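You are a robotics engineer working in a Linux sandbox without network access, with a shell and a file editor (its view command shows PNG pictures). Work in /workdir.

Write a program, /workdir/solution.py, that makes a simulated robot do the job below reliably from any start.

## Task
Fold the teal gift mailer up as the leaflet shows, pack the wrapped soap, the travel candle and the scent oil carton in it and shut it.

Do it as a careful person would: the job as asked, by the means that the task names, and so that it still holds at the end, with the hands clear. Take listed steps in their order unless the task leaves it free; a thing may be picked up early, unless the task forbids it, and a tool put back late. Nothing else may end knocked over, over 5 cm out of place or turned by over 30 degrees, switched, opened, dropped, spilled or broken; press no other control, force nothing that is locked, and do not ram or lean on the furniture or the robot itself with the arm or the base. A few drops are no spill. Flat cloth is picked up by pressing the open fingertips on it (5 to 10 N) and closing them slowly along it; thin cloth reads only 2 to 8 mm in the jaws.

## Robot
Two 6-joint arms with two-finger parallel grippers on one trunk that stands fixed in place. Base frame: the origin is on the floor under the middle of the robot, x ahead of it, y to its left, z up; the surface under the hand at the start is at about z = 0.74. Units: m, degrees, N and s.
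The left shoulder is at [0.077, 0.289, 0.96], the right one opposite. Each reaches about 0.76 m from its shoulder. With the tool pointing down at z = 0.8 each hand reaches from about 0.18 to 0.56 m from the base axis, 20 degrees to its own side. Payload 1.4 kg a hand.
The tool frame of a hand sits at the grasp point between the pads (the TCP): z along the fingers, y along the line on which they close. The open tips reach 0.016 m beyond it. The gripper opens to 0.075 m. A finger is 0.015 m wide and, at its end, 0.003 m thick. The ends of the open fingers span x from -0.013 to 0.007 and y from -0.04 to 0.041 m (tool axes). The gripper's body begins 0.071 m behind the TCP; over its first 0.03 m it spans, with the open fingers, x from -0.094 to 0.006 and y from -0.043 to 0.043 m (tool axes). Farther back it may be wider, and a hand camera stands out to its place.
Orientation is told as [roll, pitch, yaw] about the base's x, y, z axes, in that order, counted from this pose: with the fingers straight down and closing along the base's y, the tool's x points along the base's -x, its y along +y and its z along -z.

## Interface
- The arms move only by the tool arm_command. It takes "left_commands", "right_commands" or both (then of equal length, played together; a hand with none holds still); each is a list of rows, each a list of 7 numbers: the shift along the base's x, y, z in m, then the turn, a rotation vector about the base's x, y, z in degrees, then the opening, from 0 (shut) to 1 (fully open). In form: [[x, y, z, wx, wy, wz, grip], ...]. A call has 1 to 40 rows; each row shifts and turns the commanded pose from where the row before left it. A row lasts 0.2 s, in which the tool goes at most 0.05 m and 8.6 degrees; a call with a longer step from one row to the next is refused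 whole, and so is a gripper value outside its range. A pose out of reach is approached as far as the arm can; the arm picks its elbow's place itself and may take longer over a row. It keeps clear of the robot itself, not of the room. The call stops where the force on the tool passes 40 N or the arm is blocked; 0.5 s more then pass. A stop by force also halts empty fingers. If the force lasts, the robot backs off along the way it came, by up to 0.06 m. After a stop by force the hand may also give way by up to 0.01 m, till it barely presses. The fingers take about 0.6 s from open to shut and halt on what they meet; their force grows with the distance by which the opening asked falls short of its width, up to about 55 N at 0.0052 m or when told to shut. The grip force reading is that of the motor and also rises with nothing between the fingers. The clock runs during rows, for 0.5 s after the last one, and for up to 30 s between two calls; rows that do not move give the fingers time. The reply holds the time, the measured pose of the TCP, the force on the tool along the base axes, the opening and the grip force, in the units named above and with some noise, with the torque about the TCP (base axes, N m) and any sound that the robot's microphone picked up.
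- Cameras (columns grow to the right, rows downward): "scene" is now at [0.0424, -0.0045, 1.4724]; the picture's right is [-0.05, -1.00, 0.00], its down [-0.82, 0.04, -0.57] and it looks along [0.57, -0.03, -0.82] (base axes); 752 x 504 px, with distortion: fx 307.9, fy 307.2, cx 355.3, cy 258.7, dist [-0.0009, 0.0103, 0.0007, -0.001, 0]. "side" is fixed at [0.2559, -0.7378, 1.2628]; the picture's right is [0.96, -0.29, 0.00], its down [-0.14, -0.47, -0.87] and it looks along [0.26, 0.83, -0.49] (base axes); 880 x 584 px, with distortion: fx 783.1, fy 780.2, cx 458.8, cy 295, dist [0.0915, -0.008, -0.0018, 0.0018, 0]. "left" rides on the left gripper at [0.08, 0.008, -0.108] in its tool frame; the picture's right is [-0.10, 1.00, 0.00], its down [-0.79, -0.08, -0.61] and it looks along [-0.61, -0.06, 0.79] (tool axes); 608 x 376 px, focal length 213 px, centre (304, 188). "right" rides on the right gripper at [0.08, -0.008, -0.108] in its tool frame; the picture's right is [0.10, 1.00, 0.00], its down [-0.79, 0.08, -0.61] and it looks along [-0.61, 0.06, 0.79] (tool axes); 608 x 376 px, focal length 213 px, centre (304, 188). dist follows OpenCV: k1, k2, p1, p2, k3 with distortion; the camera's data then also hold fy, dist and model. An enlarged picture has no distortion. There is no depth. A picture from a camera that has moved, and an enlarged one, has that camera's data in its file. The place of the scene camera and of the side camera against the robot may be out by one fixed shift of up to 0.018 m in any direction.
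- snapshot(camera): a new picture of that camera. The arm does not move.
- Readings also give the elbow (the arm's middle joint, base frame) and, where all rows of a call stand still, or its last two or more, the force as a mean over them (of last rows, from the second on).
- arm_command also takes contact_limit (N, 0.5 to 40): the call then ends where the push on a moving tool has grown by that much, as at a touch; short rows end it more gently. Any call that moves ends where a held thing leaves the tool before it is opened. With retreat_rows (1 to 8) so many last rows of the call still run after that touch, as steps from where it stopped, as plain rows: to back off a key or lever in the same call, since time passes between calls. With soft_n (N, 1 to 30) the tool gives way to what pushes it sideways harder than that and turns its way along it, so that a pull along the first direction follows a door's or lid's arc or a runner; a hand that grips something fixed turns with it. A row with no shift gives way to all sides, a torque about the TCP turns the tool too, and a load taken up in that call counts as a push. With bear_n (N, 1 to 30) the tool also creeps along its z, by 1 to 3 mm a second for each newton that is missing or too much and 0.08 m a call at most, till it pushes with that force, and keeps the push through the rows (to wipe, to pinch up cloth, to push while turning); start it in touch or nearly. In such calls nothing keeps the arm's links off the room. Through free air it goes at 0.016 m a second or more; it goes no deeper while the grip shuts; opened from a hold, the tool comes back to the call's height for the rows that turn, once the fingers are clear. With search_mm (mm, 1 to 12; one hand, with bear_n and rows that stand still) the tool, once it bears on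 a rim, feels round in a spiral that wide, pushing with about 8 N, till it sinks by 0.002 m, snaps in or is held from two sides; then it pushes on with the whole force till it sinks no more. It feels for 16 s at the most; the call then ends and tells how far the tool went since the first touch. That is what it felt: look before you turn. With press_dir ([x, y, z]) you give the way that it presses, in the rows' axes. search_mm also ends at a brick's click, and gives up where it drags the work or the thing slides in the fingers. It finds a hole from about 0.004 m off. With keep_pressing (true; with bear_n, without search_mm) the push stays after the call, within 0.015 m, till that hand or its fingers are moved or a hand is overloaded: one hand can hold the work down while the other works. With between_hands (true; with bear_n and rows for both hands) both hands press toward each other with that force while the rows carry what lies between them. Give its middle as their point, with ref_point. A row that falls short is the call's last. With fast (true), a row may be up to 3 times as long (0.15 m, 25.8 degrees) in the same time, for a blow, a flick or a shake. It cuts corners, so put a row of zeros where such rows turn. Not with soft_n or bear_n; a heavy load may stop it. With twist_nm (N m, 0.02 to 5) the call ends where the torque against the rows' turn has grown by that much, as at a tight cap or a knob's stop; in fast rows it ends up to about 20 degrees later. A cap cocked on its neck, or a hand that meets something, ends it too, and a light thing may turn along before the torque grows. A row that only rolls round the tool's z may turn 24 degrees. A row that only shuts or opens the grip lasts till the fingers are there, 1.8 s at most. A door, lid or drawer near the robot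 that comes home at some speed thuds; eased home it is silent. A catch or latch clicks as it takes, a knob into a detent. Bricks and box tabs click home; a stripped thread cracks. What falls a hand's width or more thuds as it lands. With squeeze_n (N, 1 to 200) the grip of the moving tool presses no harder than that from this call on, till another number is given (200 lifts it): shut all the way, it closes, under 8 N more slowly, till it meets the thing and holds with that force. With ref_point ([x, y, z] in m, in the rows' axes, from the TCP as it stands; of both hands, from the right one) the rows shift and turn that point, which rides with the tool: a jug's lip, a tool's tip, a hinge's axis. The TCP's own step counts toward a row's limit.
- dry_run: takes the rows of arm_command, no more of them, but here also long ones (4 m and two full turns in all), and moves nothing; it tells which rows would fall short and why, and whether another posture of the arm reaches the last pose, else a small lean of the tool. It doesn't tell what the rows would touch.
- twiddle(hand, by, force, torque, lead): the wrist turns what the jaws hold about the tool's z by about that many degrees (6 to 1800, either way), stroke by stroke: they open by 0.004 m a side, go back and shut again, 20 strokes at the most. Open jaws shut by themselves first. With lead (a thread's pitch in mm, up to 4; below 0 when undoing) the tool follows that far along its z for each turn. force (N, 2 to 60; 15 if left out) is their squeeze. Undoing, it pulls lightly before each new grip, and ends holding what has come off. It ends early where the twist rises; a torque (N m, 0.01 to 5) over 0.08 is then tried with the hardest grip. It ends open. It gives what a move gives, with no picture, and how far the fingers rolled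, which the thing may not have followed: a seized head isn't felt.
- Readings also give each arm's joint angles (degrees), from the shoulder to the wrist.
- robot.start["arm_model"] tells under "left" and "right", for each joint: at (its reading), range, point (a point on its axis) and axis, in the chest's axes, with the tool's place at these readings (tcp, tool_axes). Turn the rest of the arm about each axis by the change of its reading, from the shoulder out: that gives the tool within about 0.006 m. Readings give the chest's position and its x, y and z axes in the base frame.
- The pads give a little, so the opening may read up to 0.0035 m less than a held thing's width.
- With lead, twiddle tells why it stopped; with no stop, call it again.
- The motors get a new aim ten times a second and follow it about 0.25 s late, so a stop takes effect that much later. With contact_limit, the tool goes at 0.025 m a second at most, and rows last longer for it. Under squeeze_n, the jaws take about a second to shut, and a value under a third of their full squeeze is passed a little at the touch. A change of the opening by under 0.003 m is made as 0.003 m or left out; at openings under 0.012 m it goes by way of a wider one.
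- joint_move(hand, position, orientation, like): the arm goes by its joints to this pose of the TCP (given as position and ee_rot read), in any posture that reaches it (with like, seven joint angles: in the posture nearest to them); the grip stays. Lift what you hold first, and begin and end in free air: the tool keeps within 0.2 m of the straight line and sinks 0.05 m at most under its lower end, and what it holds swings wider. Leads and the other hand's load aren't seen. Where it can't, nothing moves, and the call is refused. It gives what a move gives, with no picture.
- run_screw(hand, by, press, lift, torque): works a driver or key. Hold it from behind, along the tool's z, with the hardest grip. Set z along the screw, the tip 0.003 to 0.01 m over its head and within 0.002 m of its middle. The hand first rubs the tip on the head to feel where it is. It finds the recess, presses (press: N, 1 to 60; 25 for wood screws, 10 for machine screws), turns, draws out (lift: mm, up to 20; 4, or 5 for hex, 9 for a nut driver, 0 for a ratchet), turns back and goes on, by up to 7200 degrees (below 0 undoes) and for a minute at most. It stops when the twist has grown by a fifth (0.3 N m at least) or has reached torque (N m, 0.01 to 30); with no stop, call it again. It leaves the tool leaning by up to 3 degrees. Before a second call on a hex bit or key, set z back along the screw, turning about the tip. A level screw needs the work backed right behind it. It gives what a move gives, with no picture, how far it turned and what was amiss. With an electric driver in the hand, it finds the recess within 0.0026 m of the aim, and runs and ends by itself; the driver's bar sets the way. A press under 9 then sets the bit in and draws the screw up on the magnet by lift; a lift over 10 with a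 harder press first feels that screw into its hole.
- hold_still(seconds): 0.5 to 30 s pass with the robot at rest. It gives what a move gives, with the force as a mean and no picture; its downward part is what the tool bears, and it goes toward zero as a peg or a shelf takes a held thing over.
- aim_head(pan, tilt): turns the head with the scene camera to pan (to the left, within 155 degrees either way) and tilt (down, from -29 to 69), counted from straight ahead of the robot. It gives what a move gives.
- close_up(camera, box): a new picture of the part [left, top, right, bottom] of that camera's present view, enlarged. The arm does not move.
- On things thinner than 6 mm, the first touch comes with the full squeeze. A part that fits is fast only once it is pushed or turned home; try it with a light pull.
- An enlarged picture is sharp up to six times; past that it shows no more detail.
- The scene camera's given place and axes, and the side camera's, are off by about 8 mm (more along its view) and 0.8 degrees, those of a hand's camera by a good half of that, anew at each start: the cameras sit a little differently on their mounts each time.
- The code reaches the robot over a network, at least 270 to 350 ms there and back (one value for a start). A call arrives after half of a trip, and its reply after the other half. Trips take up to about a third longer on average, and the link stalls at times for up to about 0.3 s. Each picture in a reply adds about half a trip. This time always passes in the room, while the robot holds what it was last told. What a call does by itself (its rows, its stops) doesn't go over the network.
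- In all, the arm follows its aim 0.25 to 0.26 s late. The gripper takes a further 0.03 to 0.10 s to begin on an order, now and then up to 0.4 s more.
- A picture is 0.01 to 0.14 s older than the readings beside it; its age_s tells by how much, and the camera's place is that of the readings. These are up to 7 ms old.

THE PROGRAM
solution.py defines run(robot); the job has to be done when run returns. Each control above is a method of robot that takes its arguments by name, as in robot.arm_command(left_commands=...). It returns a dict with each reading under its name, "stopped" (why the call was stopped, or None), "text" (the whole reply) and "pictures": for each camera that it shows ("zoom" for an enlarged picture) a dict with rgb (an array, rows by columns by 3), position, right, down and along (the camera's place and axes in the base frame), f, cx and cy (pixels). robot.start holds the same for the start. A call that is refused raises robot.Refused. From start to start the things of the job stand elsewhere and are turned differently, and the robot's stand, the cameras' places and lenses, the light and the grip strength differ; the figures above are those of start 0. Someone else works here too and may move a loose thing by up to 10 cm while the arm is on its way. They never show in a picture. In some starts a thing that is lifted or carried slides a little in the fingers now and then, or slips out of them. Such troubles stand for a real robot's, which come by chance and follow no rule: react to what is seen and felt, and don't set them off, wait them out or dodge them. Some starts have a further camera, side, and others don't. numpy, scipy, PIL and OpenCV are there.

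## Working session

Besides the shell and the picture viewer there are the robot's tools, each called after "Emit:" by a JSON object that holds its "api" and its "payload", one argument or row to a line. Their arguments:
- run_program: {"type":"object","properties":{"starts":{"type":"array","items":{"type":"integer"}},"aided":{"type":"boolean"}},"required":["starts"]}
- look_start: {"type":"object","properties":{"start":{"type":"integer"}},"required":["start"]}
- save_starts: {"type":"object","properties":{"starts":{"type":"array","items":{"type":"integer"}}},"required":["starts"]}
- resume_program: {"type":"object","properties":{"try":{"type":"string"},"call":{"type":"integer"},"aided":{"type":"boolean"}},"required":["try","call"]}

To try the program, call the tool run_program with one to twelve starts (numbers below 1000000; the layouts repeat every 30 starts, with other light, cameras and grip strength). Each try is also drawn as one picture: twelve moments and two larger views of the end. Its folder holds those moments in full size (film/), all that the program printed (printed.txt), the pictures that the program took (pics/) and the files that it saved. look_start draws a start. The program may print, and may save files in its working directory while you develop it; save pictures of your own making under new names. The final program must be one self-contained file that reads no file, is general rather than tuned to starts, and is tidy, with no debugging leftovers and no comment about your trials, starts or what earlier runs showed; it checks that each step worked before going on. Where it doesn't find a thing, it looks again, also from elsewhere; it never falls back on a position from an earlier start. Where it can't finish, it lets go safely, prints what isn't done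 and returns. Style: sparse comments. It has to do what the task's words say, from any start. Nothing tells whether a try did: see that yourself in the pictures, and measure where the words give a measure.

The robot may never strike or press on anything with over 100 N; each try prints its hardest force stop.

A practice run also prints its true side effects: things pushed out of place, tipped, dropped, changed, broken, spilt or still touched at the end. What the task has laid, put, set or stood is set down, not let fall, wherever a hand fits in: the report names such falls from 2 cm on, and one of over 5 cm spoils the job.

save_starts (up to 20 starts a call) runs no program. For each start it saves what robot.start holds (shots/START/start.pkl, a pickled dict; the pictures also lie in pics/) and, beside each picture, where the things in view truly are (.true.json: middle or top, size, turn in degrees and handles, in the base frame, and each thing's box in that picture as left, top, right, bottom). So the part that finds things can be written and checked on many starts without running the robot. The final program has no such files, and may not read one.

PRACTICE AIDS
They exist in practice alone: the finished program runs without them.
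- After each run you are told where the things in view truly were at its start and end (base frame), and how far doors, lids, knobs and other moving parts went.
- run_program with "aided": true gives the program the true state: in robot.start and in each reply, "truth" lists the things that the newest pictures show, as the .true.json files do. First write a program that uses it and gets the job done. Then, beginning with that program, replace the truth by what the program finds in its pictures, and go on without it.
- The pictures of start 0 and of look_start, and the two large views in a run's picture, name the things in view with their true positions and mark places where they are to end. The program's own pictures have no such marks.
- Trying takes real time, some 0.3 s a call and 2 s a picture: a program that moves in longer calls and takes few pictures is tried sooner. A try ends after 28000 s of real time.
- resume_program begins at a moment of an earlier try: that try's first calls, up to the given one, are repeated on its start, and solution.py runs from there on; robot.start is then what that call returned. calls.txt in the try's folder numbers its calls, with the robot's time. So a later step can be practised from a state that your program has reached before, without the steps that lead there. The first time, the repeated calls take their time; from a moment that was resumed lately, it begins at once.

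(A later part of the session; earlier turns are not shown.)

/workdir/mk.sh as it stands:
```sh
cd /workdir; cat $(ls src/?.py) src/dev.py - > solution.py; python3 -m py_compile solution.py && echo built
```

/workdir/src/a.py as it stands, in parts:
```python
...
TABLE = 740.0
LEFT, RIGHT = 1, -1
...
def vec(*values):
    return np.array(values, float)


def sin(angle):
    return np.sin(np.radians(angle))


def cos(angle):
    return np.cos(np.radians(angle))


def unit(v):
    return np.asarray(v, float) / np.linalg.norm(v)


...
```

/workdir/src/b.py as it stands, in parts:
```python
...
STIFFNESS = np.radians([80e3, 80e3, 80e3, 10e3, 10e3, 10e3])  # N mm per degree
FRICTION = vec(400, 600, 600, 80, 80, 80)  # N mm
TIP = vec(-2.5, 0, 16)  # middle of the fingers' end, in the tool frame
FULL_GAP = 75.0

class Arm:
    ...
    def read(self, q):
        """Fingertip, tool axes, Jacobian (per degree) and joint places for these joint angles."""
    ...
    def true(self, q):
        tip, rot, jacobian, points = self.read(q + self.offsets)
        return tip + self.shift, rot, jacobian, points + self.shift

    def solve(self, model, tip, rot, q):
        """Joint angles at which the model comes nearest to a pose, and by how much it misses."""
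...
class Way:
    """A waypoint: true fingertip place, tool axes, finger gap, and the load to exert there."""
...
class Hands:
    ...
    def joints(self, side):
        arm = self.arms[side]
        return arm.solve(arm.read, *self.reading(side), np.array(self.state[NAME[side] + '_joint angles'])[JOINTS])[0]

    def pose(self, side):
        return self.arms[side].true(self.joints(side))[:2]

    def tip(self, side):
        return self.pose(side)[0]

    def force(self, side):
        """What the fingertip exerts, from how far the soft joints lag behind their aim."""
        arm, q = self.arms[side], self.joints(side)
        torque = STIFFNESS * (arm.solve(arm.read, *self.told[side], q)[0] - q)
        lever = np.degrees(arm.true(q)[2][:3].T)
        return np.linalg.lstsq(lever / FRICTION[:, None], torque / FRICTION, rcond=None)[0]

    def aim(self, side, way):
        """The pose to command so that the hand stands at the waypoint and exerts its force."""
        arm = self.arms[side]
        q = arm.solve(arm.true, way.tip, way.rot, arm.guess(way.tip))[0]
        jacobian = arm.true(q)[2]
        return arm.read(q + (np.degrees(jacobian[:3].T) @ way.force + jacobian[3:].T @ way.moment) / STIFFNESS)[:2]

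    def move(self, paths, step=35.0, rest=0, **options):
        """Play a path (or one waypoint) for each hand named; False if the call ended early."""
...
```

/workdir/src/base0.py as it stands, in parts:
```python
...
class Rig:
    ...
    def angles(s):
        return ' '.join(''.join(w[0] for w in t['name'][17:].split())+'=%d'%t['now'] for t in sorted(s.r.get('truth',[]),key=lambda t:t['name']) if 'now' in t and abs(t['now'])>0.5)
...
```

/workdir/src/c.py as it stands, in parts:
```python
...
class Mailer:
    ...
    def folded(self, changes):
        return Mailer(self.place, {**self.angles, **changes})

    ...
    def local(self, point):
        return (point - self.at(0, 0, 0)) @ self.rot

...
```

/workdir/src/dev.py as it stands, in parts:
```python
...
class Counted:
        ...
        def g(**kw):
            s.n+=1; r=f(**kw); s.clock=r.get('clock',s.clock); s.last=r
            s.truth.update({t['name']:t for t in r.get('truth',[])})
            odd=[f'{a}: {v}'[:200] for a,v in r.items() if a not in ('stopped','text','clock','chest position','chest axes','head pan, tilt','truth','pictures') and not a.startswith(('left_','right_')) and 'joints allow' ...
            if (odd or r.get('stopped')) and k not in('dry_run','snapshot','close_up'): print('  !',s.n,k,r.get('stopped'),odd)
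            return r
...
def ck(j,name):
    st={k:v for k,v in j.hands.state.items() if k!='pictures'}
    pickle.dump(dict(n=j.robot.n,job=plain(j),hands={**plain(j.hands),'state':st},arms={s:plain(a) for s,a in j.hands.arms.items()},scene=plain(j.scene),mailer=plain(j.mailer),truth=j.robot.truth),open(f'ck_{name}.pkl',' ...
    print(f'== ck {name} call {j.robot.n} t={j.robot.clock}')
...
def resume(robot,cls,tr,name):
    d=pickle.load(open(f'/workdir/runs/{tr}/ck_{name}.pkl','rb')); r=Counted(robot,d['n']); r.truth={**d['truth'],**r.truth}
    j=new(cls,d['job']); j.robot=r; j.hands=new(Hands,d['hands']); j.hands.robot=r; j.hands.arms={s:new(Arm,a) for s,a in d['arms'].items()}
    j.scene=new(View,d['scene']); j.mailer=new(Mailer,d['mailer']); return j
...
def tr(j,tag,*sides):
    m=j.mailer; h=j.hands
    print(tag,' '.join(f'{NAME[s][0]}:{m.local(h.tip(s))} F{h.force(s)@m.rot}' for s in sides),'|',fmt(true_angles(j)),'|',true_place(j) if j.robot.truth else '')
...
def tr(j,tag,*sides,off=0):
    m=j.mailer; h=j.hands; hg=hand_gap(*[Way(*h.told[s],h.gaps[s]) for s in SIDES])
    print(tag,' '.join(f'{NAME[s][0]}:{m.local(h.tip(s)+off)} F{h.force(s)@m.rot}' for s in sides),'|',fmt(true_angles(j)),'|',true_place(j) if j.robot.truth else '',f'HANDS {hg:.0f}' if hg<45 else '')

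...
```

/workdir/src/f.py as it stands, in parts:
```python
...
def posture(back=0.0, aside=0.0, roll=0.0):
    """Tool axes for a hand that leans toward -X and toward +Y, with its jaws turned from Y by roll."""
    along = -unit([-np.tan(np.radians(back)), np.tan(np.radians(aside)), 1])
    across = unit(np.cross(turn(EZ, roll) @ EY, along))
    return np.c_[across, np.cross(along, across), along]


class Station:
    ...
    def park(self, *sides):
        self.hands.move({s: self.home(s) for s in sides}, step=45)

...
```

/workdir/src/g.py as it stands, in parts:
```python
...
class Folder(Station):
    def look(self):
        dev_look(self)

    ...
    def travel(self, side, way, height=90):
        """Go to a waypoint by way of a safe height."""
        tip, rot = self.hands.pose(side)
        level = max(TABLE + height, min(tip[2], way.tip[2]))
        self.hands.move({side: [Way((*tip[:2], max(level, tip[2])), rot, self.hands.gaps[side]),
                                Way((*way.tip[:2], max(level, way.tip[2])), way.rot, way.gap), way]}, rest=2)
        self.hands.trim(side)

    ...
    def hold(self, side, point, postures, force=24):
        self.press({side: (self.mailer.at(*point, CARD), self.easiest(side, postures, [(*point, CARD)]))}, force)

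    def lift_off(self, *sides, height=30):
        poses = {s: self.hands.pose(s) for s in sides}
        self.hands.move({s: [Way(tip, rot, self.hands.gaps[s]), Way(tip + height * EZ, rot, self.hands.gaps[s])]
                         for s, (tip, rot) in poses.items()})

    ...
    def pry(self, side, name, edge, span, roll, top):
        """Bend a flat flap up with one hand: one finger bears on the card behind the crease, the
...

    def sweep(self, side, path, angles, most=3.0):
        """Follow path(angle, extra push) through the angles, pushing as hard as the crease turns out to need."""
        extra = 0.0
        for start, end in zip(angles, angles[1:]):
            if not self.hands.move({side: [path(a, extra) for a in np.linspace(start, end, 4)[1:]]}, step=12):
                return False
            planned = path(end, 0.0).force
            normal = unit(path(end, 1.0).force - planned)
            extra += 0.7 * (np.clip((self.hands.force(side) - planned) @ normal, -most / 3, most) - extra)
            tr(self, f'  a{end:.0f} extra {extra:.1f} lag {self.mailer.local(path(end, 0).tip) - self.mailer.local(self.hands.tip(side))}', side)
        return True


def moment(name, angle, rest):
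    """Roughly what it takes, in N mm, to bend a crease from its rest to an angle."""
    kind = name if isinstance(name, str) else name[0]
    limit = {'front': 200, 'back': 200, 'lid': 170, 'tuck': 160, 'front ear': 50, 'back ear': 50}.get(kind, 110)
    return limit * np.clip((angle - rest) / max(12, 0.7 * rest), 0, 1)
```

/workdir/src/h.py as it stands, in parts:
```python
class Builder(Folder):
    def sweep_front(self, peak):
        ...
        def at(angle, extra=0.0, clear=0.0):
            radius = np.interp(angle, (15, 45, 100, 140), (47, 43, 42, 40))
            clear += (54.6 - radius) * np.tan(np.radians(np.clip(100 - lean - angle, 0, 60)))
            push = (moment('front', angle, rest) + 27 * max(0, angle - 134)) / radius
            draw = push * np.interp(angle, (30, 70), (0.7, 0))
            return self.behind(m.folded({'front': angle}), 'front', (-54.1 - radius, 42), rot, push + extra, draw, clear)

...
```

```bash
cd /workdir; python3 - <<'E'
s=open('src/b.py').read()
s=s.replace('''FRICTION = vec(400, 600, 600, 80, 80, 80)  # N mm
''','''FRICTION = vec(400, 600, 600, 80, 80, 80)  # N mm
GIVE = 0.14  # how much the links yield under load, as a share of what the motors show
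''')
s=s.replace('''    def pose(self, side):
        return self.arms[side].true(self.joints(side))[:2]
''','''    def lag(self, side):
        arm, q = self.arms[side], self.joints(side)
        return q, arm.solve(arm.read, *self.told[side], q)[0] - q

    def pose(self, side):
        q, lag = self.lag(side)
        return self.arms[side].true(q - GIVE * lag)[:2]
''')
s=s.replace('''        arm, q = self.arms[side], self.joints(side)
        torque = STIFFNESS * (arm.solve(arm.read, *self.told[side], q)[0] - q)
        lever = np.degrees(arm.true(q)[2][:3].T)
        return np.linalg.lstsq(lever / FRICTION[:, None], torque / FRICTION, rcond=None)[0]
''','''        q, lag = self.lag(side)
        lever = np.degrees(self.arms[side].true(q)[2][:3].T)
        return np.linalg.lstsq(lever / FRICTION[:, None], STIFFNESS * lag / FRICTION, rcond=None)[0]
''')
s=s.replace('''        return arm.read(q + (np.degrees(jacobian[:3].T) @ way.force + jacobian[3:].T @ way.moment) / STIFFNESS)[:2]''','''        torque = np.degrees(jacobian[:3].T) @ way.force + jacobian[3:].T @ way.moment
        return arm.read(q + (1 + GIVE) * torque / STIFFNESS)[:2]''')
open('src/b.py','w').write(s)
s=open('src/g.py').read()
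i=s.index('    def sweep('); k=s.index('def moment(')
s=s[:i]+'''    def sweep(self, side, path, angles, most=4.0):
        """Follow path(angle, extra push) through the angles, pushing harder where the fingertip falls behind."""
        extra = 0.0
        for start, end in zip(angles, angles[1:]):
            steps = np.linspace(start, end, 4)[1:]
            for _ in range(3):
                if not self.hands.move({side: [path(a, extra) for a in steps]}, step=12):
                    return False
                way = path(end, 0.0)
                behind = (way.tip - self.hands.tip(side)) @ unit(path(end, 1.0).force - way.force)
                extra, steps = np.clip(extra + 0.15 * behind, 0, most), [end]
                tr(self, f'  a{end:.0f} extra {extra:.1f} lag {self.mailer.local(way.tip) - self.mailer.local(self.hands.tip(side))}', side)
                if behind < 5:
                    break
        return True


'''+s[k:]
s=s.replace("{'front': 200, 'back': 200,","{'front': 230, 'back': 230,")
open('src/g.py','w').write(s)
s=open('src/h.py').read()
s=s.replace("(47, 43, 42, 40)","(47, 45, 45, 43)")
open('src/h.py','w').write(s)
E
sh mk.sh <<'E'
def run(robot):
    j=resume(robot,Builder,'027_start0','pried'); h=j.hands; m=j.mailer
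    j.sweep_front(148); j.park(LEFT); j.lift_off(RIGHT); j.park(RIGHT); j.look()
    ck(j,'front')
E
```

```text
built
```

Emit:
{"api": "resume_program", "payload": {
  "try": "027_start0",
  "call": 57,
  "aided": true
}}

```text
start 0: the program ran to its end; ended at 178 s after 18 calls; force stops 0; side effects: none; picture: runs/029_start0/film.png
truly, at the start (base frame, m): teal gift mailer middle [0.413, 0.13, 0.741], turned -81.0 degrees; wrapped soap middle [0.474, -0.154, 0.759], turned 101.0 degrees; teal gift mailer inside top [0.417, 0.131, 0.743], turned -81.0 degrees; travel candle middle [0.385, -0.163, 0.761], turned 98.0 degrees; scent oil carton middle [0.302, -0.182, 0.761], turned 93.0 degrees; teal gift mailer front wall middle [0.332, 0.117, 0.741], turned to 0.0 degrees (shut 90.0, open 0.0); teal gift mailer left front ear middle [0.316, 0.23, 0.741], turned to -0.0 degrees (shut 90.0, open 0.0); teal gift mailer right front ear middle [0.351, 0.005, 0.741], turned to -0.0 degrees (shut 90.0, open 0.0); teal gift mailer left outer wall middle [0.394, 0.249, 0.741], turned to -0.0 degrees (shut 90.0, open 0.0); teal gift mailer right outer wall middle [0.431, 0.01, 0.741], turned to -0.0 degrees (shut 90.0, open 0.0); teal gift mailer left wall top middle [0.389, 0.28, 0.741], turned to 0.0 degrees (shut 90.0, open 0.0); gift goods board middle [0.385, -0.167, 0.744], turned 98.0 degrees; teal gift mailer back wall middle [0.493, 0.143, 0.741], turned to -0.0 degrees (shut 90.0, open 0.0); teal gift mailer right wall top middle [0.436, -0.02, 0.741], turned to 0.0 degrees (shut 90.0, open 0.0); teal gift mailer left inner wall middle [0.385, 0.31, 0.741], turned to 0.0 degrees (shut 90.0, open 0.0); teal gift mailer left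 back ear middle [0.474, 0.254, 0.741], turned to 0.0 degrees (shut 90.0, open 0.0)
truly, at the end (base frame, m): teal gift mailer middle [0.396, 0.163, 0.742], turned -84.0 degrees; wrapped soap middle [0.474, -0.154, 0.759], turned 101.0 degrees; teal gift mailer inside top [0.4, 0.163, 0.743], turned -84.0 degrees; travel candle middle [0.385, -0.163, 0.761], turned 98.0 degrees; scent oil carton middle [0.302, -0.182, 0.761], turned 93.0 degrees; teal gift mailer left front ear middle [0.322, 0.269, 0.767], turned to -9.9 degrees (shut 90.0, open 0.0); teal gift mailer left inner wall middle [0.377, 0.344, 0.742], turned to -0.0 degrees (shut 90.0, open 0.0); teal gift mailer left wall top middle [0.38, 0.314, 0.742], turned to 0.1 degrees (shut 90.0, open 0.0); teal gift mailer left outer wall middle [0.383, 0.283, 0.742], turned to 0.0 degrees (shut 90.0, open 0.0); teal gift mailer left back ear middle [0.464, 0.284, 0.742], turned to 0.1 degrees (shut 90.0, open 0.0); teal gift mailer front wall middle [0.338, 0.156, 0.768], turned to 79.8 degrees (shut 90.0, open 0.0); gift goods board middle [0.385, -0.167, 0.744], turned 98.0 degrees; teal gift mailer left lid wing middle [0.547, 0.281, 0.742], turned to 0.0 degrees (shut 90.0, open 0.0); teal gift mailer back wall middle [0.477, 0.171, 0.742], turned to -0.0 degrees (shut 90.0, open 0.0); teal gift mailer right front ear middle [0.346, 0.044, 0.767], turned to -9.9 degrees (shut 90.0, open 0.0); teal gift mailer lid middle [0.557, 0.18, 0.742], turned to -0.0 degrees (shut 90.0, open 0.0)
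truly, parts that move: teal gift mailer front wall turns from 90 (shut) to 0 (open) degrees: 0 at the start, 0 to 145.9 on the way, 79.8 at the end; teal gift mailer left front ear turns from 90 (shut) to 0 (open) degrees: -0 at the start, -24.2 to -0 on the way, -9.9 at the end; teal gift mailer right front ear turns from 90 (shut) to 0 (open) degrees: -0 at the start, -24.2 to -0 on the way, -9.9 at the end; teal gift mailer left outer wall turns from 90 (shut) to 0 (open) degrees: -0 at the start, -0 to 0.1 on the way, 0 at the end; teal gift mailer right outer wall turns from 90 (shut) to 0 (open) degrees: -0 at the start, -0 to 0.1 on the way, 0 at the end; teal gift mailer left wall top turns from 90 (shut) to 0 (open) degrees: 0 at the start, 0 to 0.1 on the way, 0.1 at the end; teal gift mailer back wall turns from 90 (shut) to 0 (open) degrees: -0 at the start, -0 to -0 on the way, -0 at the end; teal gift mailer right wall top turns from 90 (shut) to 0 (open) degrees: 0 at the start, -0.1 to 0 on the way, -0.1 at the end
   posture -1 (0, -45, 0) 18.0
look 60 [407.8 185.    6.6] 0.8 268 | front=22 | [ 9.8 21.   0.6]
   posture 1 (15, 20, -90) 12.0
start l:[-112.2   42.1    3.3] F[-1.6  0.5  3.3] r:[32.1 -1.1 15.4] F[ -0.2   0.7 -29.1] | front=22 | [398. 164.   6.] 
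  a40 extra 0.4 lag [ 2.7 -3.4  1.1] l:[-100.2   45.4   19. ] F[ 5.8 -0.9  0.7] | front=41 | [398. 164.   6.] 
  a58 extra 0.0 lag [-7.8 -2.6 -0.3] l:[-77.3  44.6  35.3] F[ 2.2 -0.4  5.8] | front=69 | [398. 164.   6.] 
  a76 extra 0.0 lag [-5.6 -0.9  0.2] l:[-63.6  42.9  43.7] F[1.9 0.3 5.3] | front=84 | [398. 164.   6.] 
  a94 extra 0.0 lag [-1.  -0.9  1.3] l:[-52.2  42.9  45. ] F[3.9 0.1 1.9] | front=99 | [398. 164.   6.] 
  a112 extra 0.0 lag [-2.1 -0.2  2.1] l:[-37.8  42.2  41.2] F[2.7 0.4 2. ] | front=118 | [398. 165.   6.] 
  a130 extra 0.0 lag [-1.8 -0.6  1.3] l:[-26.5  42.6  35.2] F[ 2.8  0.1 -1. ] | front=134 | [398. 165.   6.] 
  a139 extra 0.1 lag [ 0.5 -0.7 -0.3] l:[-24.2  42.7  32.1] F[ 5.8 -0.4 -7.2] | front=139 Lfrea=-8 Rfrea=-8 | [398. 165.   6.] 
  a148 extra 0.3 lag [ 1.2 -0.2 -1.2] l:[-20.5  42.2  27.9] F[  8.3  -0.6 -14.2] | front=146 Lfrea=-24 Rfrea=-24 | [398. 165.   6.] 
off l:[-28.4  31.6 112. ] F[-2.2  0.9  3.8] r:[31.6 -0.7 15.3] F[ -0.2   0.6 -29.2] | front=80 Lfrea=-10 Rfrea=-10 | [398. 165.   6.] 
look 75 [405.5 183.4   6.7] 0.7 285 | front=80 Lfrea=-10 Rfrea=-10 | [ 9.5 20.4  0.7]
== ck front call 75 t=177.1
```

```bash
cd /workdir; sed -i 's/^GIVE = 0.14/GIVE = 0.08/' src/b.py
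cat >> src/h.py <<'E'

    def under_lid(self, angle, extra, rest):
        """The left fingertip under the lid's left wing, with the back wall at this angle."""
        m = self.mailer
        lean = np.interp(angle, (15, 50), (55, 42))
        wing = m.angles['wing', LEFT] + 6
        inset = np.interp(angle, (0, 6, 20, 70), (119, 112, 97, 72))
        rise = (81.7 + 46.6 * cos(wing) - inset) * max(0, cos(angle)) / np.tan(np.radians(lean - 10))
        clear = max(rise - 46.6 * sin(wing), -max(0, inset - 81.7) * np.tan(np.radians(wing)))
        load = moment('back', angle, rest)
        way = self.behind(m.folded({'back': angle, 'lid': m.angles['lid'] + load / 30}), 'lid', (166, inset),
                          m.rot @ posture(0, lean), (load + 25 * cos(angle)) / 118 + extra, 0, clear)
        way.tip[2] = max(way.tip[2], TABLE + 3)
        way.force = way.force - m.way(0, np.interp(angle, (20, 60), (0.8, 0)), 0)
        return way

    def reach_under_lid(self):
        m, rest = self.mailer, self.mailer.angles['back']
        start = self.under_lid(max(0, rest - 12), 0, rest)
        self.travel(LEFT, Way(start.tip + m.way(0, 138, 0) - m.way(0, m.local(start.tip)[1], 0), start.rot))
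        self.hands.move({LEFT: Way(start.tip, start.rot)}, step=10)
        tr(self, 'under', LEFT)

    def leave_lid(self, angle, rest):
        m = self.mailer
        ways = [self.under_lid(a, 0, 999) for a in np.linspace(angle, rest - 15, 6)]
        out = ways[-1].tip + m.way(0, 150 - m.local(ways[-1].tip)[1], 0)
        self.hands.move({LEFT: ways + [Way(out, ways[-1].rot), Way(out + m.way(0, 50, 50), ways[-1].rot)]}, step=25)

    def raise_back(self):
        m, rest = self.mailer, self.mailer.angles['back']
        self.hold(RIGHT, (5, -25), [(8, -40, 90), (15, -45, 90), (25, -50, 90)])
        self.look()
        self.reach_under_lid()
        self.sweep(LEFT, lambda a, extra: self.under_lid(a, extra, rest), np.linspace(rest, 78, 6), most=1)
        self.leave_lid(78, 40)
        tr(self, 'off', LEFT, RIGHT)

    def overfold_back(self, peak):
        m, rest = self.mailer, self.mailer.angles['back']
        self.hold(RIGHT, (-22, -125), [(0, -40, 0), (10, -45, 0)], 27)
        self.look()
        self.reach_under_lid()
        self.sweep(LEFT, lambda a, extra: self.under_lid(a, extra, rest), np.linspace(rest, 128, 6), most=1)
        rot = m.rot @ posture(0, 42)

        def at(angle, extra=0.0, radius=43.0):
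            push = (moment('back', angle, 72) + 27 * max(0, angle - 134)) / radius
            return self.behind(m.folded({'back': angle}), 'back', (54.1 + radius, 62), rot, push + extra)

        for r in (112, 90, 70, 55, 43):
            self.hands.move({LEFT: at(100, 0, r)}, step=12)
            tr(self, f'down {r}', LEFT)
        self.sweep(LEFT, at, [100, 115, 130, (130 + peak) / 2, peak])
        self.hands.move({LEFT: [at(a) for a in (140, 130, 115, 100, 85)]}, step=15)
        tip = at(85).tip + m.way(12, 0, 0)
        self.hands.move({LEFT: [Way(tip, rot), Way(tip + m.way(20, 110, 90), rot)]})
        tr(self, 'off', LEFT, RIGHT)
E
sh mk.sh <<'E'
def run(robot):
    j=resume(robot,Builder,'029_start0','front'); h=j.hands; m=j.mailer
    j.sweep_front(154); j.park(LEFT); j.lift_off(RIGHT,height=70); j.park(RIGHT); j.look()
    j.pry(LEFT,('wing',LEFT),(173,128.3),52,0,30); j.park(LEFT); j.look()
    ck(j,'wing')
    j.raise_back(); j.park(LEFT); j.lift_off(RIGHT,height=70); j.look()
    ck(j,'raised')
    j.overfold_back(154); j.park(LEFT); j.lift_off(RIGHT,height=70); j.park(RIGHT); j.look()
    ck(j,'back')
E
```

```text
built
```

Emit:
{"api": "resume_program", "payload": {
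  "try": "029_start0",
  "call": 75,
  "aided": true
}}

```text
start 0: the program ran to its end; ended at 328 s after 61 calls; force stops 0; side effects: none; picture: runs/030_start0/film.png
truly, at the start (base frame, m): teal gift mailer middle [0.413, 0.13, 0.741], turned -81.0 degrees; wrapped soap middle [0.474, -0.154, 0.759], turned 101.0 degrees; teal gift mailer inside top [0.417, 0.131, 0.743], turned -81.0 degrees; travel candle middle [0.385, -0.163, 0.761], turned 98.0 degrees; scent oil carton middle [0.302, -0.182, 0.761], turned 93.0 degrees; teal gift mailer front wall middle [0.332, 0.117, 0.741], turned to 0.0 degrees (shut 90.0, open 0.0); teal gift mailer left front ear middle [0.316, 0.23, 0.741], turned to -0.0 degrees (shut 90.0, open 0.0); teal gift mailer right front ear middle [0.351, 0.005, 0.741], turned to -0.0 degrees (shut 90.0, open 0.0); teal gift mailer left outer wall middle [0.394, 0.249, 0.741], turned to -0.0 degrees (shut 90.0, open 0.0); teal gift mailer right outer wall middle [0.431, 0.01, 0.741], turned to -0.0 degrees (shut 90.0, open 0.0); teal gift mailer left wall top middle [0.389, 0.28, 0.741], turned to 0.0 degrees (shut 90.0, open 0.0); gift goods board middle [0.385, -0.167, 0.744], turned 98.0 degrees; teal gift mailer back wall middle [0.493, 0.143, 0.741], turned to -0.0 degrees (shut 90.0, open 0.0); teal gift mailer right wall top middle [0.436, -0.02, 0.741], turned to 0.0 degrees (shut 90.0, open 0.0); teal gift mailer left inner wall middle [0.385, 0.31, 0.741], turned to 0.0 degrees (shut 90.0, open 0.0); teal gift mailer left back ear middle [0.474, 0.254, 0.741], turned to 0.0 degrees (shut 90.0, open 0.0)
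truly, at the end (base frame, m): teal gift mailer middle [0.389, 0.158, 0.742], turned -82.0 degrees; wrapped soap middle [0.474, -0.154, 0.759], turned 101.0 degrees; teal gift mailer inside top [0.393, 0.159, 0.743], turned -82.0 degrees; travel candle middle [0.385, -0.163, 0.761], turned 98.0 degrees; scent oil carton middle [0.302, -0.182, 0.761], turned 93.0 degrees; teal gift mailer left inner wall middle [0.363, 0.339, 0.742], turned to -0.0 degrees (shut 90.0, open 0.0); teal gift mailer left front ear middle [0.307, 0.259, 0.767], turned to -27.9 degrees (shut 90.0, open 0.0); teal gift mailer left wall top middle [0.367, 0.309, 0.742], turned to 0.1 degrees (shut 90.0, open 0.0); teal gift mailer left outer wall middle [0.372, 0.278, 0.742], turned to 0.0 degrees (shut 90.0, open 0.0); teal gift mailer left back ear middle [0.452, 0.282, 0.742], turned to 0.1 degrees (shut 90.0, open 0.0); teal gift mailer front wall middle [0.334, 0.15, 0.769], turned to 86.2 degrees (shut 90.0, open 0.0); gift goods board middle [0.385, -0.167, 0.744], turned 98.0 degrees; teal gift mailer left lid wing middle [0.536, 0.278, 0.754], turned to 38.1 degrees (shut 90.0, open 0.0); teal gift mailer back wall middle [0.47, 0.17, 0.742], turned to 0.0 degrees (shut 90.0, open 0.0); teal gift mailer right front ear middle [0.338, 0.039, 0.767], turned to -27.9 degrees (shut 90.0, open 0.0); teal gift mailer lid middle [0.549, 0.181, 0.742], turned to -0.0 degrees (shut 90.0, open 0.0)
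truly, parts that move: teal gift mailer front wall turns from 90 (shut) to 0 (open) degrees: 0 at the start, 0 to 151.5 on the way, 86.2 at the end; teal gift mailer left front ear turns from 90 (shut) to 0 (open) degrees: -0 at the start, -43.8 to -0 on the way, -27.9 at the end; teal gift mailer right front ear turns from 90 (shut) to 0 (open) degrees: -0 at the start, -43.8 to -0 on the way, -27.9 at the end; teal gift mailer left outer wall turns from 90 (shut) to 0 (open) degrees: -0 at the start, -0 to 0.1 on the way, 0 at the end; teal gift mailer right outer wall turns from 90 (shut) to 0 (open) degrees: -0 at the start, -0 to 5.4 on the way, -0 at the end; teal gift mailer left wall top turns from 90 (shut) to 0 (open) degrees: 0 at the start, 0 to 0.1 on the way, 0.1 at the end; teal gift mailer back wall turns from 90 (shut) to 0 (open) degrees: -0 at the start, -0 to 4.6 on the way, 0 at the end; teal gift mailer right wall top turns from 90 (shut) to 0 (open) degrees: 0 at the start, -0.1 to 0.4 on the way, 0.4 at the end
ook 111 [398.4 178.7   8.8] 0.7 274 | front=86 Lfrea=-28 Lwi=28 Rfrea=-28 | [ 9.4 20.7  0.8]
== ck raised call 111 t=273.1
   posture -1 (0, -40, 0) 53.5
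look 114 [398.4 178.9   8.8] 0.7 305 | front=86 Lfrea=-28 Lwi=28 Rfrea=-28 | [ 9.4 20.9  0.8]
under l:[163.2 120.4  15.6] F[0.4 0.1 0.7] | front=86 Lfrea=-28 Lwi=28 Rfrea=-28 | [389. 158.   8.] 
  a26 extra 0.0 lag [ 5.2 -0.6 -2.4] l:[150.2  94.8  52.3] F[-1.3 -1.1  0.6] | front=86 back=2 Lfrea=-28 Lwi=68 Rfrea=-28 Rbaea=5 Rou=5 | [389. 158.   8.] 
  a51 extra 0.0 lag [12.2  3.9 -0.5] l:[123.9  77.4  82.3] F[-0.3  0.5  0.4] | front=86 Lfrea=-28 Lwi=38 Rfrea=-28 Rbaea=1 | [389. 158.   8.] 
  a77 extra 0.0 lag [13.8 -0.2  4. ] l:[ 67.1  72.2 106.6] F[-0.3  0.1  0.4] | front=86 Lfrea=-28 Lwi=38 Rfrea=-28 Rbaea=1 | [389. 158.   8.] 
  a102 extra 0.0 lag [13.  -0.6  6.1] l:[ 17.3  72.6 105.1] F[-0.2  0.6  0.7] | front=86 Lfrea=-28 Lwi=38 Rfrea=-28 Rbaea=1 | [389. 158.   8.] 
  a128 extra 0.0 lag [ 9.5 -1.9  6.2] l:[-25.6  73.9  82.6] F[-0.   0.5  0.5] | front=86 Lfrea=-28 Lwi=38 Rfrea=-28 Rbaea=1 | [389. 158.   8.] 
down 112 l:[ 33.8  63.9 110. ] F[-0.  -0.4  0.1] | front=86 Lfrea=-28 Lwi=38 Rfrea=-28 Rbaea=1 | [389. 158.   8.] 
down 90 l:[37.7 64.  89.5] F[-0.2 -0.7 -0.3] | front=86 Lfrea=-28 Lwi=38 Rfrea=-28 Rbaea=1 | [389. 158.   8.] 
down 70 l:[37.  62.8 69.6] F[-0.1 -0.3 -0.1] | front=86 Lfrea=-28 Lwi=38 Rfrea=-28 Rbaea=1 | [389. 158.   8.] 
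down 55 l:[36.5 62.8 54.1] F[-0.4 -0.2 -0. ] | front=86 Lfrea=-28 Lwi=38 Rfrea=-28 Rbaea=1 | [389. 158.   8.] 
down 43 l:[33.6 62.8 42. ] F[-0.1 -0.5 -0.4] | front=86 Lfrea=-28 Lwi=38 Rfrea=-28 Rbaea=1 | [389. 158.   8.] 
  a115 extra 0.0 lag [33.4 -2.2 10.3] l:[ 9.6 64.2 33.2] F[-0.2  0.5  0.5] | front=86 Lfrea=-28 Lwi=38 Rfrea=-28 Rbaea=1 | [389. 158.   8.] 
  a130 extra 0.0 lag [33.9 -4.7 13.8] l:[-2.3 66.7 24.7] F[0.2 0.3 0.3] | front=86 Lfrea=-28 Lwi=38 Rfrea=-28 Rbaea=1 | [389. 158.   8.] 
  a142 extra 0.0 lag [ 53.3 -13.1  24.9] l:[-29.6  75.1   7.2] F[-0.2  0.4  0.4] | front=86 Lfrea=-28 Lwi=38 Rfrea=-28 Rbaea=1 | [389. 158.   8.] 
  a154 extra 0.0 lag [ 49.3 -15.   21. ] l:[-31.9  77.    3.1] F[ -3.9  -0.8 -10.1] | front=86 Lfrea=-28 Lwi=38 Rfrea=-28 Rbaea=1 | [389. 158.   8.] 
off l:[ 98.  169.9 132.2] F[-0.5  0.7  0.5] r:[ -26.4 -125.     4.1] F[ -0.   -0.2 -28. ] | front=86 Lfrea=-28 Lwi=38 Rfrea=-28 Rbaea=1 | [389. 158.   8.] 
look 136 [398.4 178.9   8.8] 0.8 322 | front=86 Lfrea=-28 Lwi=38 Rfrea=-28 Rbaea=1 | [ 9.4 20.9  0.8]
== ck back call 136 t=327.1
```

```bash
cd /workdir; head -30 runs/030_start0/printed.txt | cut -c1-170
```

```text
   posture -1 (0, -45, 0) 22.0
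look 78 [404.5 180.9   6.8] 0.6 252 | front=80 Lfrea=-10 Rfrea=-10 | [ 9.5 20.9  0.8]
   posture 1 (15, 20, -90) 11.7
start l:[-76.2  41.   41.7] F[-1.8  0.8  4.5] r:[27.8 -7.7  3.2] F[ -0.6   0.1 -27.7] | front=80 Lfrea=-10 Rfrea=-10 | [395. 160.   6.] 
  a97 extra 0.0 lag [-0.9  0.5  2.6] l:[-50.4  41.5  43.7] F[-0.4  0.7  4.3] | front=98 Lfrea=-10 Rfrea=-10 | [395. 160.   6.] 
  a113 extra 0.0 lag [ 0.2 -0.2  1.9] l:[-39.2  42.2  41.2] F[1.5 0.2 1.4] | front=114 Lfrea=-10 Rfrea=-10 | [395. 160.   6.] 
  a130 extra 0.0 lag [-1.2 -0.4  3.3] l:[-27.2  42.4  33.1] F[1.4 0.6 1.9] | front=134 Lfrea=-10 Rfrea=-10 | [395. 160.   6.] 
  a142 extra 0.0 lag [ 0.2 -0.7  2.7] l:[-22.3  42.7  27.4] F[ 5.1  0.4 -4.9] | front=144 Lfrea=-20 Rfrea=-20 | [395. 160.   6.] 
  a154 extra 0.1 lag [ 1.8 -0.3  0.2] l:[-18.7  42.3  22.8] F[  8.3  -0.3 -17.1] | front=152 Lfrea=-44 Rfrea=-44 | [395. 160.   6.] 
off l:[-64.9  41.   89.3] F[-2.   1.1  5.5] r:[27.7 -7.5  3.1] F[ -0.5   0.2 -27.8] | front=86 Lfrea=-28 Rfrea=-28 | [395. 160.   6.] 
look 90 [404.  180.3   6.8] 0.8 326 | front=86 Lfrea=-28 Rfrea=-28 | [ 9.  20.3  0.8]
pinched l:[174.8 102.4   0.8] F[ -0.5   2.2 -27. ] | front=86 Lfrea=-28 Rfrea=-28 | [395. 160.   6.] 
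rocked l:[182.9  93.5  16.4] F[  1.    2.7 -22.3] | front=86 Lfrea=-28 Lwi=29 Rfrea=-28 | [395. 160.   6.] 
look 97 [398.9 179.7   8.7] 0.8 317 | front=86 Lfrea=-28 Lwi=8 Rfrea=-28 | [ 9.9 20.7  0.7]
== ck wing call 97 t=236.7
   posture -1 (8, -40, 90) 54.6
look 100 [398.7 179.3   8.8] 0.6 245 | front=86 Lfrea=-28 Lwi=8 Rfrea=-28 | [ 9.7 20.3  0.8]
under l:[166.9 122.1   2.5] F[ 0.6 -0.9 -0.6] | front=86 Lfrea=-28 Lwi=8 Rfrea=-28 | [389. 159.   8.] 
  a16 extra 0.0 lag [ 2.6 -9.8 -1.8] l:[164.1 111.5  23.2] F[ 0.1 -3.9 -0.1] | front=86 Lfrea=-28 Lwi=38 Rfrea=-28 | [389. 159.   8.] 
  a31 extra 0.2 lag [ 6.3 -8.7  6.7] l:[159.9 100.1  32.9] F[-0.4 -2.5  1.5] | front=86 back=5 lid=1 Lfrea=-28 Lwi=55 Rfrea=-28 | [389. 159.   8.] 
  a47 extra 0.0 lag [ 9.9 -2.2  4.6] l:[149.   85.8  58.6] F[-0.8 -0.6  1.9] | front=86 Lfrea=-28 Lwi=38 Rfrea=-28 | [389. 159.   8.] 
  a62 extra 0.0 lag [12.8  0.6  1.9] l:[119.1  75.2  89.6] F[ 0.  -0.1  0. ] | front=86 Lfrea=-28 Lwi=38 Rfrea=-28 | [389. 159.   8.] 
  a78 extra 0.0 lag [13.9  1.5  3.3] l:[ 71.4  70.5 107.3] F[0.1 0.4 0.3] | front=86 Lfrea=-28 Lwi=38 Rfrea=-28 | [389. 159.   8.] 
off l:[197.9 210.7  48.9] F[-0.3  0.1  0.1] r:[  3.3 -27.    6.4] F[ -0.4   0.  -24.4] | front=86 Lfrea=-28 Lwi=28 Rfrea=-28 | [389. 159.   8.] 
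look 111 [398.4 178.7   8.8] 0.7 274 | front=86 Lfrea=-28 Lwi=28 Rfrea=-28 | [ 9.4 20.7  0.8]
== ck raised call 111 t=273.1
   posture -1 (0, -40, 0) 53.5
look 114 [398.4 178.9   8.8] 0.7 305 | front=86 Lfrea=-28 Lwi=28 Rfrea=-28 | [ 9.4 20.9  0.8]
under l:[163.2 120.4  15.6] F[0.4 0.1 0.7] | front=86 Lfrea=-28 Lwi=28 Rfrea=-28 | [389. 158.   8.] 
  a26 extra 0.0 lag [ 5.2 -0.6 -2.4] l:[150.2  94.8  52.3] F[-1.3 -1.1  0.6] | front=86 back=2 Lfrea=-28 Lwi=68 Rfrea=-28 Rbaea=5 Rou=5 | [389. 158.   8.] 
```

```bash
cd /workdir
python3 - <<'E'
s=open('src/h.py').read()
i=s.index('    def under_lid('); k=s.index('    def reach_under_lid')
s=s[:i]+'''    def under_lid(self, angle, extra, rest, below=0.0):
        """The left fingertip under the lid's far left corner, with the back wall at this angle."""
        m = self.mailer
        inset = np.interp(angle, (10, 40), (64, 58))
        clear = (77.6 - inset) * max(0, cos(angle)) / np.tan(np.radians(35)) + below
        load = moment('back', angle, rest)
        way = self.behind(m.folded({'back': angle, 'lid': m.angles['lid'] + load / 26}), 'lid',
                          (np.interp(angle, (10, 50, 90), (220, 208, 200)), inset),
                          m.rot @ posture(0, 45), (load + 25 * cos(angle)) / 165 + extra, 0, clear)
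        way.tip[2] = max(way.tip[2], TABLE + 4)
        return way

'''+s[k:]
i=s.index('    def reach_under_lid'); k=s.index('    def raise_back')
s=s[:i]+'''    def reach_under_lid(self):
        m = self.mailer
        start = self.under_lid(m.angles['back'], 0, 999, 10)
        self.travel(LEFT, Way(start.tip + m.way(5, 45, 0), start.rot), height=start.tip[2] - TABLE + 90)
        self.hands.move({LEFT: Way(start.tip, start.rot)}, step=15)
        tr(self, 'under', LEFT)

    def leave_lid(self, angle, rest):
        m = self.mailer
        ways = [self.under_lid(a, 0, 999) for a in np.linspace(angle, rest - 12, 6)]
        self.hands.move({LEFT: ways + [Way(ways[-1].tip + m.way(*shift), ways[-1].rot)
                                       for shift in ((10, 45, 0), (10, 130, 50))]}, step=25)

'''+s[k:]
s=s.replace("for r in (112, 90, 70, 55, 43)","for r in (146, 112, 80, 55, 43)")
s=s.replace("self.sweep(LEFT, lambda a, extra: self.under_lid(a, extra, rest), np.linspace(rest, 128, 6), most=1)","self.sweep(LEFT, lambda a, extra: self.under_lid(a, extra, rest), np.linspace(rest, 124, 6), most=1)\n        self.hands.move({LEFT: [self.under_lid(a, 0, 72) for a in (112, 100)]}, step=20)")
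s=s.replace("np.linspace(rest, 78, 6)","np.linspace(rest, 72, 5)").replace("self.leave_lid(78, 40)","self.leave_lid(72, 38)")
open('src/h.py','w').write(s)
E
sh mk.sh <<'E'
def run(robot):
    j=resume(robot,Builder,'029_start0','front'); h=j.hands; m=j.mailer
    j.sweep_front(154); j.park(LEFT); j.lift_off(RIGHT,height=70); j.park(RIGHT); j.look()
    ck(j,'front')
    for i in range(3):
        j.pry(LEFT,'back',(106.3,101),58,-90,32); j.park(LEFT); j.look()
        if m.angles['back']>8: break
    ck(j,'pried')
    if m.angles['back']<8: return
    j.raise_back(); j.park(LEFT); j.lift_off(RIGHT,height=70); j.look()
    ck(j,'raised')
    if m.angles['back']<25: return
    j.overfold_back(154); j.park(LEFT); j.lift_off(RIGHT,height=70); j.park(RIGHT); j.look()
    ck(j,'back')
E
```

```text
built
```

Emit:
{"api": "resume_program", "payload": {
  "try": "029_start0",
  "call": 75,
  "aided": true
}}

```text
start 0: the program ran to its end; ended at 278 s after 36 calls; force stops 0; side effects: none; picture: runs/031_start0/film.png
truly, at the start (base frame, m): teal gift mailer middle [0.413, 0.13, 0.741], turned -81.0 degrees; wrapped soap middle [0.474, -0.154, 0.759], turned 101.0 degrees; teal gift mailer inside top [0.417, 0.131, 0.743], turned -81.0 degrees; travel candle middle [0.385, -0.163, 0.761], turned 98.0 degrees; scent oil carton middle [0.302, -0.182, 0.761], turned 93.0 degrees; teal gift mailer front wall middle [0.332, 0.117, 0.741], turned to 0.0 degrees (shut 90.0, open 0.0); teal gift mailer left front ear middle [0.316, 0.23, 0.741], turned to -0.0 degrees (shut 90.0, open 0.0); teal gift mailer right front ear middle [0.351, 0.005, 0.741], turned to -0.0 degrees (shut 90.0, open 0.0); teal gift mailer left outer wall middle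 [0.394, 0.249, 0.741], turned to -0.0 degrees (shut 90.0, open 0.0); teal gift mailer right outer wall middle [0.431, 0.01, 0.741], turned to -0.0 degrees (shut 90.0, open 0.0); teal gift mailer left wall top middle [0.389, 0.28, 0.741], turned to 0.0 degrees (shut 90.0, open 0.0); gift goods board middle [0.385, -0.167, 0.744], turned 98.0 degrees; teal gift mailer back wall middle [0.493, 0.143, 0.741], turned to -0.0 degrees (shut 90.0, open 0.0); teal gift mailer right wall top middle [0.436, -0.02, 0.741], turned to 0.0 degrees (shut 90.0, open 0.0); teal gift mailer left inner wall middle [0.385, 0.31, 0.741], turned to 0.0 degrees (shut 90.0, open 0.0); teal gift mailer left back ear middle [0.474, 0.254, 0.741], turned to 0.0 degrees (shut 90.0, open 0.0)
truly, at the end (base frame, m): teal gift mailer middle [0.397, 0.16, 0.743], turned -85.0 degrees; wrapped soap middle [0.474, -0.154, 0.759], turned 101.0 degrees; teal gift mailer inside top [0.401, 0.16, 0.744], turned -85.0 degrees; travel candle middle [0.385, -0.163, 0.761], turned 98.0 degrees; scent oil carton middle [0.302, -0.182, 0.761], turned 93.0 degrees; teal gift mailer left front ear middle [0.322, 0.264, 0.77], turned to -25.9 degrees (shut 90.0, open 0.0); teal gift mailer left inner wall middle [0.381, 0.341, 0.743], turned to -0.0 degrees (shut 90.0, open 0.0); teal gift mailer left wall top middle [0.383, 0.311, 0.743], turned to 0.1 degrees (shut 90.0, open 0.0); teal gift mailer left outer wall middle [0.386, 0.28, 0.743], turned to 0.0 degrees (shut 90.0, open 0.0); teal gift mailer left back ear middle [0.467, 0.28, 0.742], turned to 0.0 degrees (shut 90.0, open 0.0); teal gift mailer front wall middle [0.342, 0.155, 0.772], turned to 85.8 degrees (shut 90.0, open 0.0); gift goods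 board middle [0.385, -0.167, 0.744], turned 98.0 degrees; teal gift mailer left lid wing middle [0.55, 0.276, 0.742], turned to 0.6 degrees (shut 90.0, open 0.0); teal gift mailer back wall middle [0.479, 0.167, 0.742], turned to 1.6 degrees (shut 90.0, open 0.0); teal gift mailer right front ear middle [0.342, 0.043, 0.77], turned to -25.9 degrees (shut 90.0, open 0.0)
truly, parts that move: teal gift mailer front wall turns from 90 (shut) to 0 (open) degrees: 0 at the start, 0 to 150.9 on the way, 85.8 at the end; teal gift mailer left front ear turns from 90 (shut) to 0 (open) degrees: -0 at the start, -42 to -0 on the way, -25.9 at the end; teal gift mailer right front ear turns from 90 (shut) to 0 (open) degrees: -0 at the start, -42 to -0 on the way, -25.9 at the end; teal gift mailer left outer wall turns from 90 (shut) to 0 (open) degrees: -0 at the start, -0 to -0 on the way, 0 at the end; teal gift mailer right outer wall turns from 90 (shut) to 0 (open) degrees: -0 at the start, -0 to -0 on the way, 0 at the end; teal gift mailer left wall top turns from 90 (shut) to 0 (open) degrees: 0 at the start, 0 to 0.1 on the way, 0.1 at the end; teal gift mailer back wall turns from 90 (shut) to 0 (open) degrees: -0 at the start, -0 to 1.6 on the way, 1.6 at the end; teal gift mailer right wall top turns from 90 (shut) to 0 (open) degrees: 0 at the start, -0.1 to 0 on the way, -0.1 at the end
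   posture -1 (0, -45, 0) 22.0
look 78 [404.5 180.9   6.8] 0.6 251 | front=80 Lfrea=-10 Rfrea=-10 | [ 9.5 20.9  0.8]
   posture 1 (15, 20, -90) 11.7
start l:[-75.2  40.9  42.4] F[-1.9  0.9  4.4] r:[27.9 -7.7  3.2] F[ -0.5   0.2 -27.7] | front=80 Lfrea=-10 Rfrea=-10 | [395. 160.   6.] 
  a97 extra 0.0 lag [0.3 0.3 2.5] l:[-51.6  41.7  43.7] F[0.  0.6 3.6] | front=96 Lfrea=-10 Rfrea=-10 | [395. 160.   6.] 
  a113 extra 0.0 lag [-0.3 -0.4  1.6] l:[-38.7  42.4  41.5] F[1.5 0.2 1.3] | front=115 Lfrea=-10 Rfrea=-10 | [395. 160.   6.] 
  a130 extra 0.0 lag [-1.5 -0.2  3. ] l:[-26.9  42.2  33.4] F[0.9 0.7 2.2] | front=134 Lfrea=-10 Rfrea=-10 | [395. 160.   6.] 
  a142 extra 0.0 lag [ 0.1 -0.6  2.4] l:[-22.2  42.6  27.7] F[ 5.   0.5 -5. ] | front=144 Lfrea=-20 Rfrea=-20 | [395. 160.   6.] 
  a154 extra 0.2 lag [ 1.8 -0.4 -0.4] l:[-18.7  42.4  23.5] F[  8.6  -0.4 -17.9] | front=151 Lfrea=-42 Rfrea=-42 | [395. 160.   6.] 
off l:[-66.   41.2  89.2] F[-2.   1.1  5.3] r:[27.6 -7.5  3.1] F[ -0.5   0.2 -27.8] | front=86 Lfrea=-26 Rfrea=-26 | [395. 160.   6.] 
look 90 [403.7 180.    6.8] 0.8 323 | front=86 Lfrea=-26 Rfrea=-26 | [ 9.7 21.   0.8]
== ck front call 90 t=216.9
pinched l:[82.8 99.8  0.4] F[  1.7  -0.1 -26.6] | front=86 Lfrea=-26 Rfrea=-26 | [394. 159.   6.] 
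rocked l:[62.5 97.8  3.4] F[ -1.    0.3 -14.5] | front=86 Lfrea=-26 Lbaea=1 Lwi=1 Rfrea=-26 | [396. 160.   6.] 
look 97 [404.5 179.9   6.6] 0.8 321 | front=86 Lfrea=-26 Lbaea=1 Lwi=1 Rfrea=-26 | [ 9.5 20.9  0.6]
pinched l:[79.3 99.3  0.2] F[  1.8   0.  -26.8] | front=86 Lfrea=-26 Lbaea=1 Lwi=1 Rfrea=-26 | [395. 159.   6.] 
rocked l:[65.6 98.1 10.1] F[  1.5   0.8 -19.5] | front=86 lid=-1 Lfrea=-26 Lbaea=1 Lwi=1 Rfrea=-26 | [396. 159.   6.] 
look 104 [405.3 179.9   6.5] 0.8 326 | front=86 lid=-1 Lfrea=-26 Lbaea=1 Lwi=1 Rfrea=-26 | [ 9.3 20.9  0.5]
pinched l:[ 79.3 101.3   0.1] F[  1.6  -0.2 -26.4] | front=86 back=1 lid=-1 Lfrea=-26 Lbaea=1 Lwi=1 Rfrea=-26 | [396. 159.   6.] 
rocked l:[60.2 99.7  4.7] F[  0.4   0.5 -17.3] | front=86 back=2 Lfrea=-26 Lwi=1 Rfrea=-26 | [397. 160.   5.] 
look 111 [407.9 180.3   5.9] 0.4 152 | front=86 back=2 Lfrea=-26 Lwi=1 Rfrea=-26 | [10.9 20.3  0.9]
== ck pried call 111 t=277.3
```

```bash
cd /workdir; cat > p.sh <<'E'
r=$(ls -d runs/* | tail -1); echo $r; sed -n "${1:-1},${2:-200}p" $r/printed.txt | cut -c1-${3:-175}
E
sh p.sh 11 28
```

```text
runs/031_start0
look 90 [403.7 180.    6.8] 0.8 323 | front=86 Lfrea=-26 Rfrea=-26 | [ 9.7 21.   0.8]
== ck front call 90 t=216.9
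pinched l:[82.8 99.8  0.4] F[  1.7  -0.1 -26.6] | front=86 Lfrea=-26 Rfrea=-26 | [394. 159.   6.] 
rocked l:[62.5 97.8  3.4] F[ -1.    0.3 -14.5] | front=86 Lfrea=-26 Lbaea=1 Lwi=1 Rfrea=-26 | [396. 160.   6.] 
look 97 [404.5 179.9   6.6] 0.8 321 | front=86 Lfrea=-26 Lbaea=1 Lwi=1 Rfrea=-26 | [ 9.5 20.9  0.6]
pinched l:[79.3 99.3  0.2] F[  1.8   0.  -26.8] | front=86 Lfrea=-26 Lbaea=1 Lwi=1 Rfrea=-26 | [395. 159.   6.] 
rocked l:[65.6 98.1 10.1] F[  1.5   0.8 -19.5] | front=86 lid=-1 Lfrea=-26 Lbaea=1 Lwi=1 Rfrea=-26 | [396. 159.   6.] 
look 104 [405.3 179.9   6.5] 0.8 326 | front=86 lid=-1 Lfrea=-26 Lbaea=1 Lwi=1 Rfrea=-26 | [ 9.3 20.9  0.5]
pinched l:[ 79.3 101.3   0.1] F[  1.6  -0.2 -26.4] | front=86 back=1 lid=-1 Lfrea=-26 Lbaea=1 Lwi=1 Rfrea=-26 | [396. 159.   6.] 
rocked l:[60.2 99.7  4.7] F[  0.4   0.5 -17.3] | front=86 back=2 Lfrea=-26 Lwi=1 Rfrea=-26 | [397. 160.   5.] 
look 111 [407.9 180.3   5.9] 0.4 152 | front=86 back=2 Lfrea=-26 Lwi=1 Rfrea=-26 | [10.9 20.3  0.9]
== ck pried call 111 t=277.3
```

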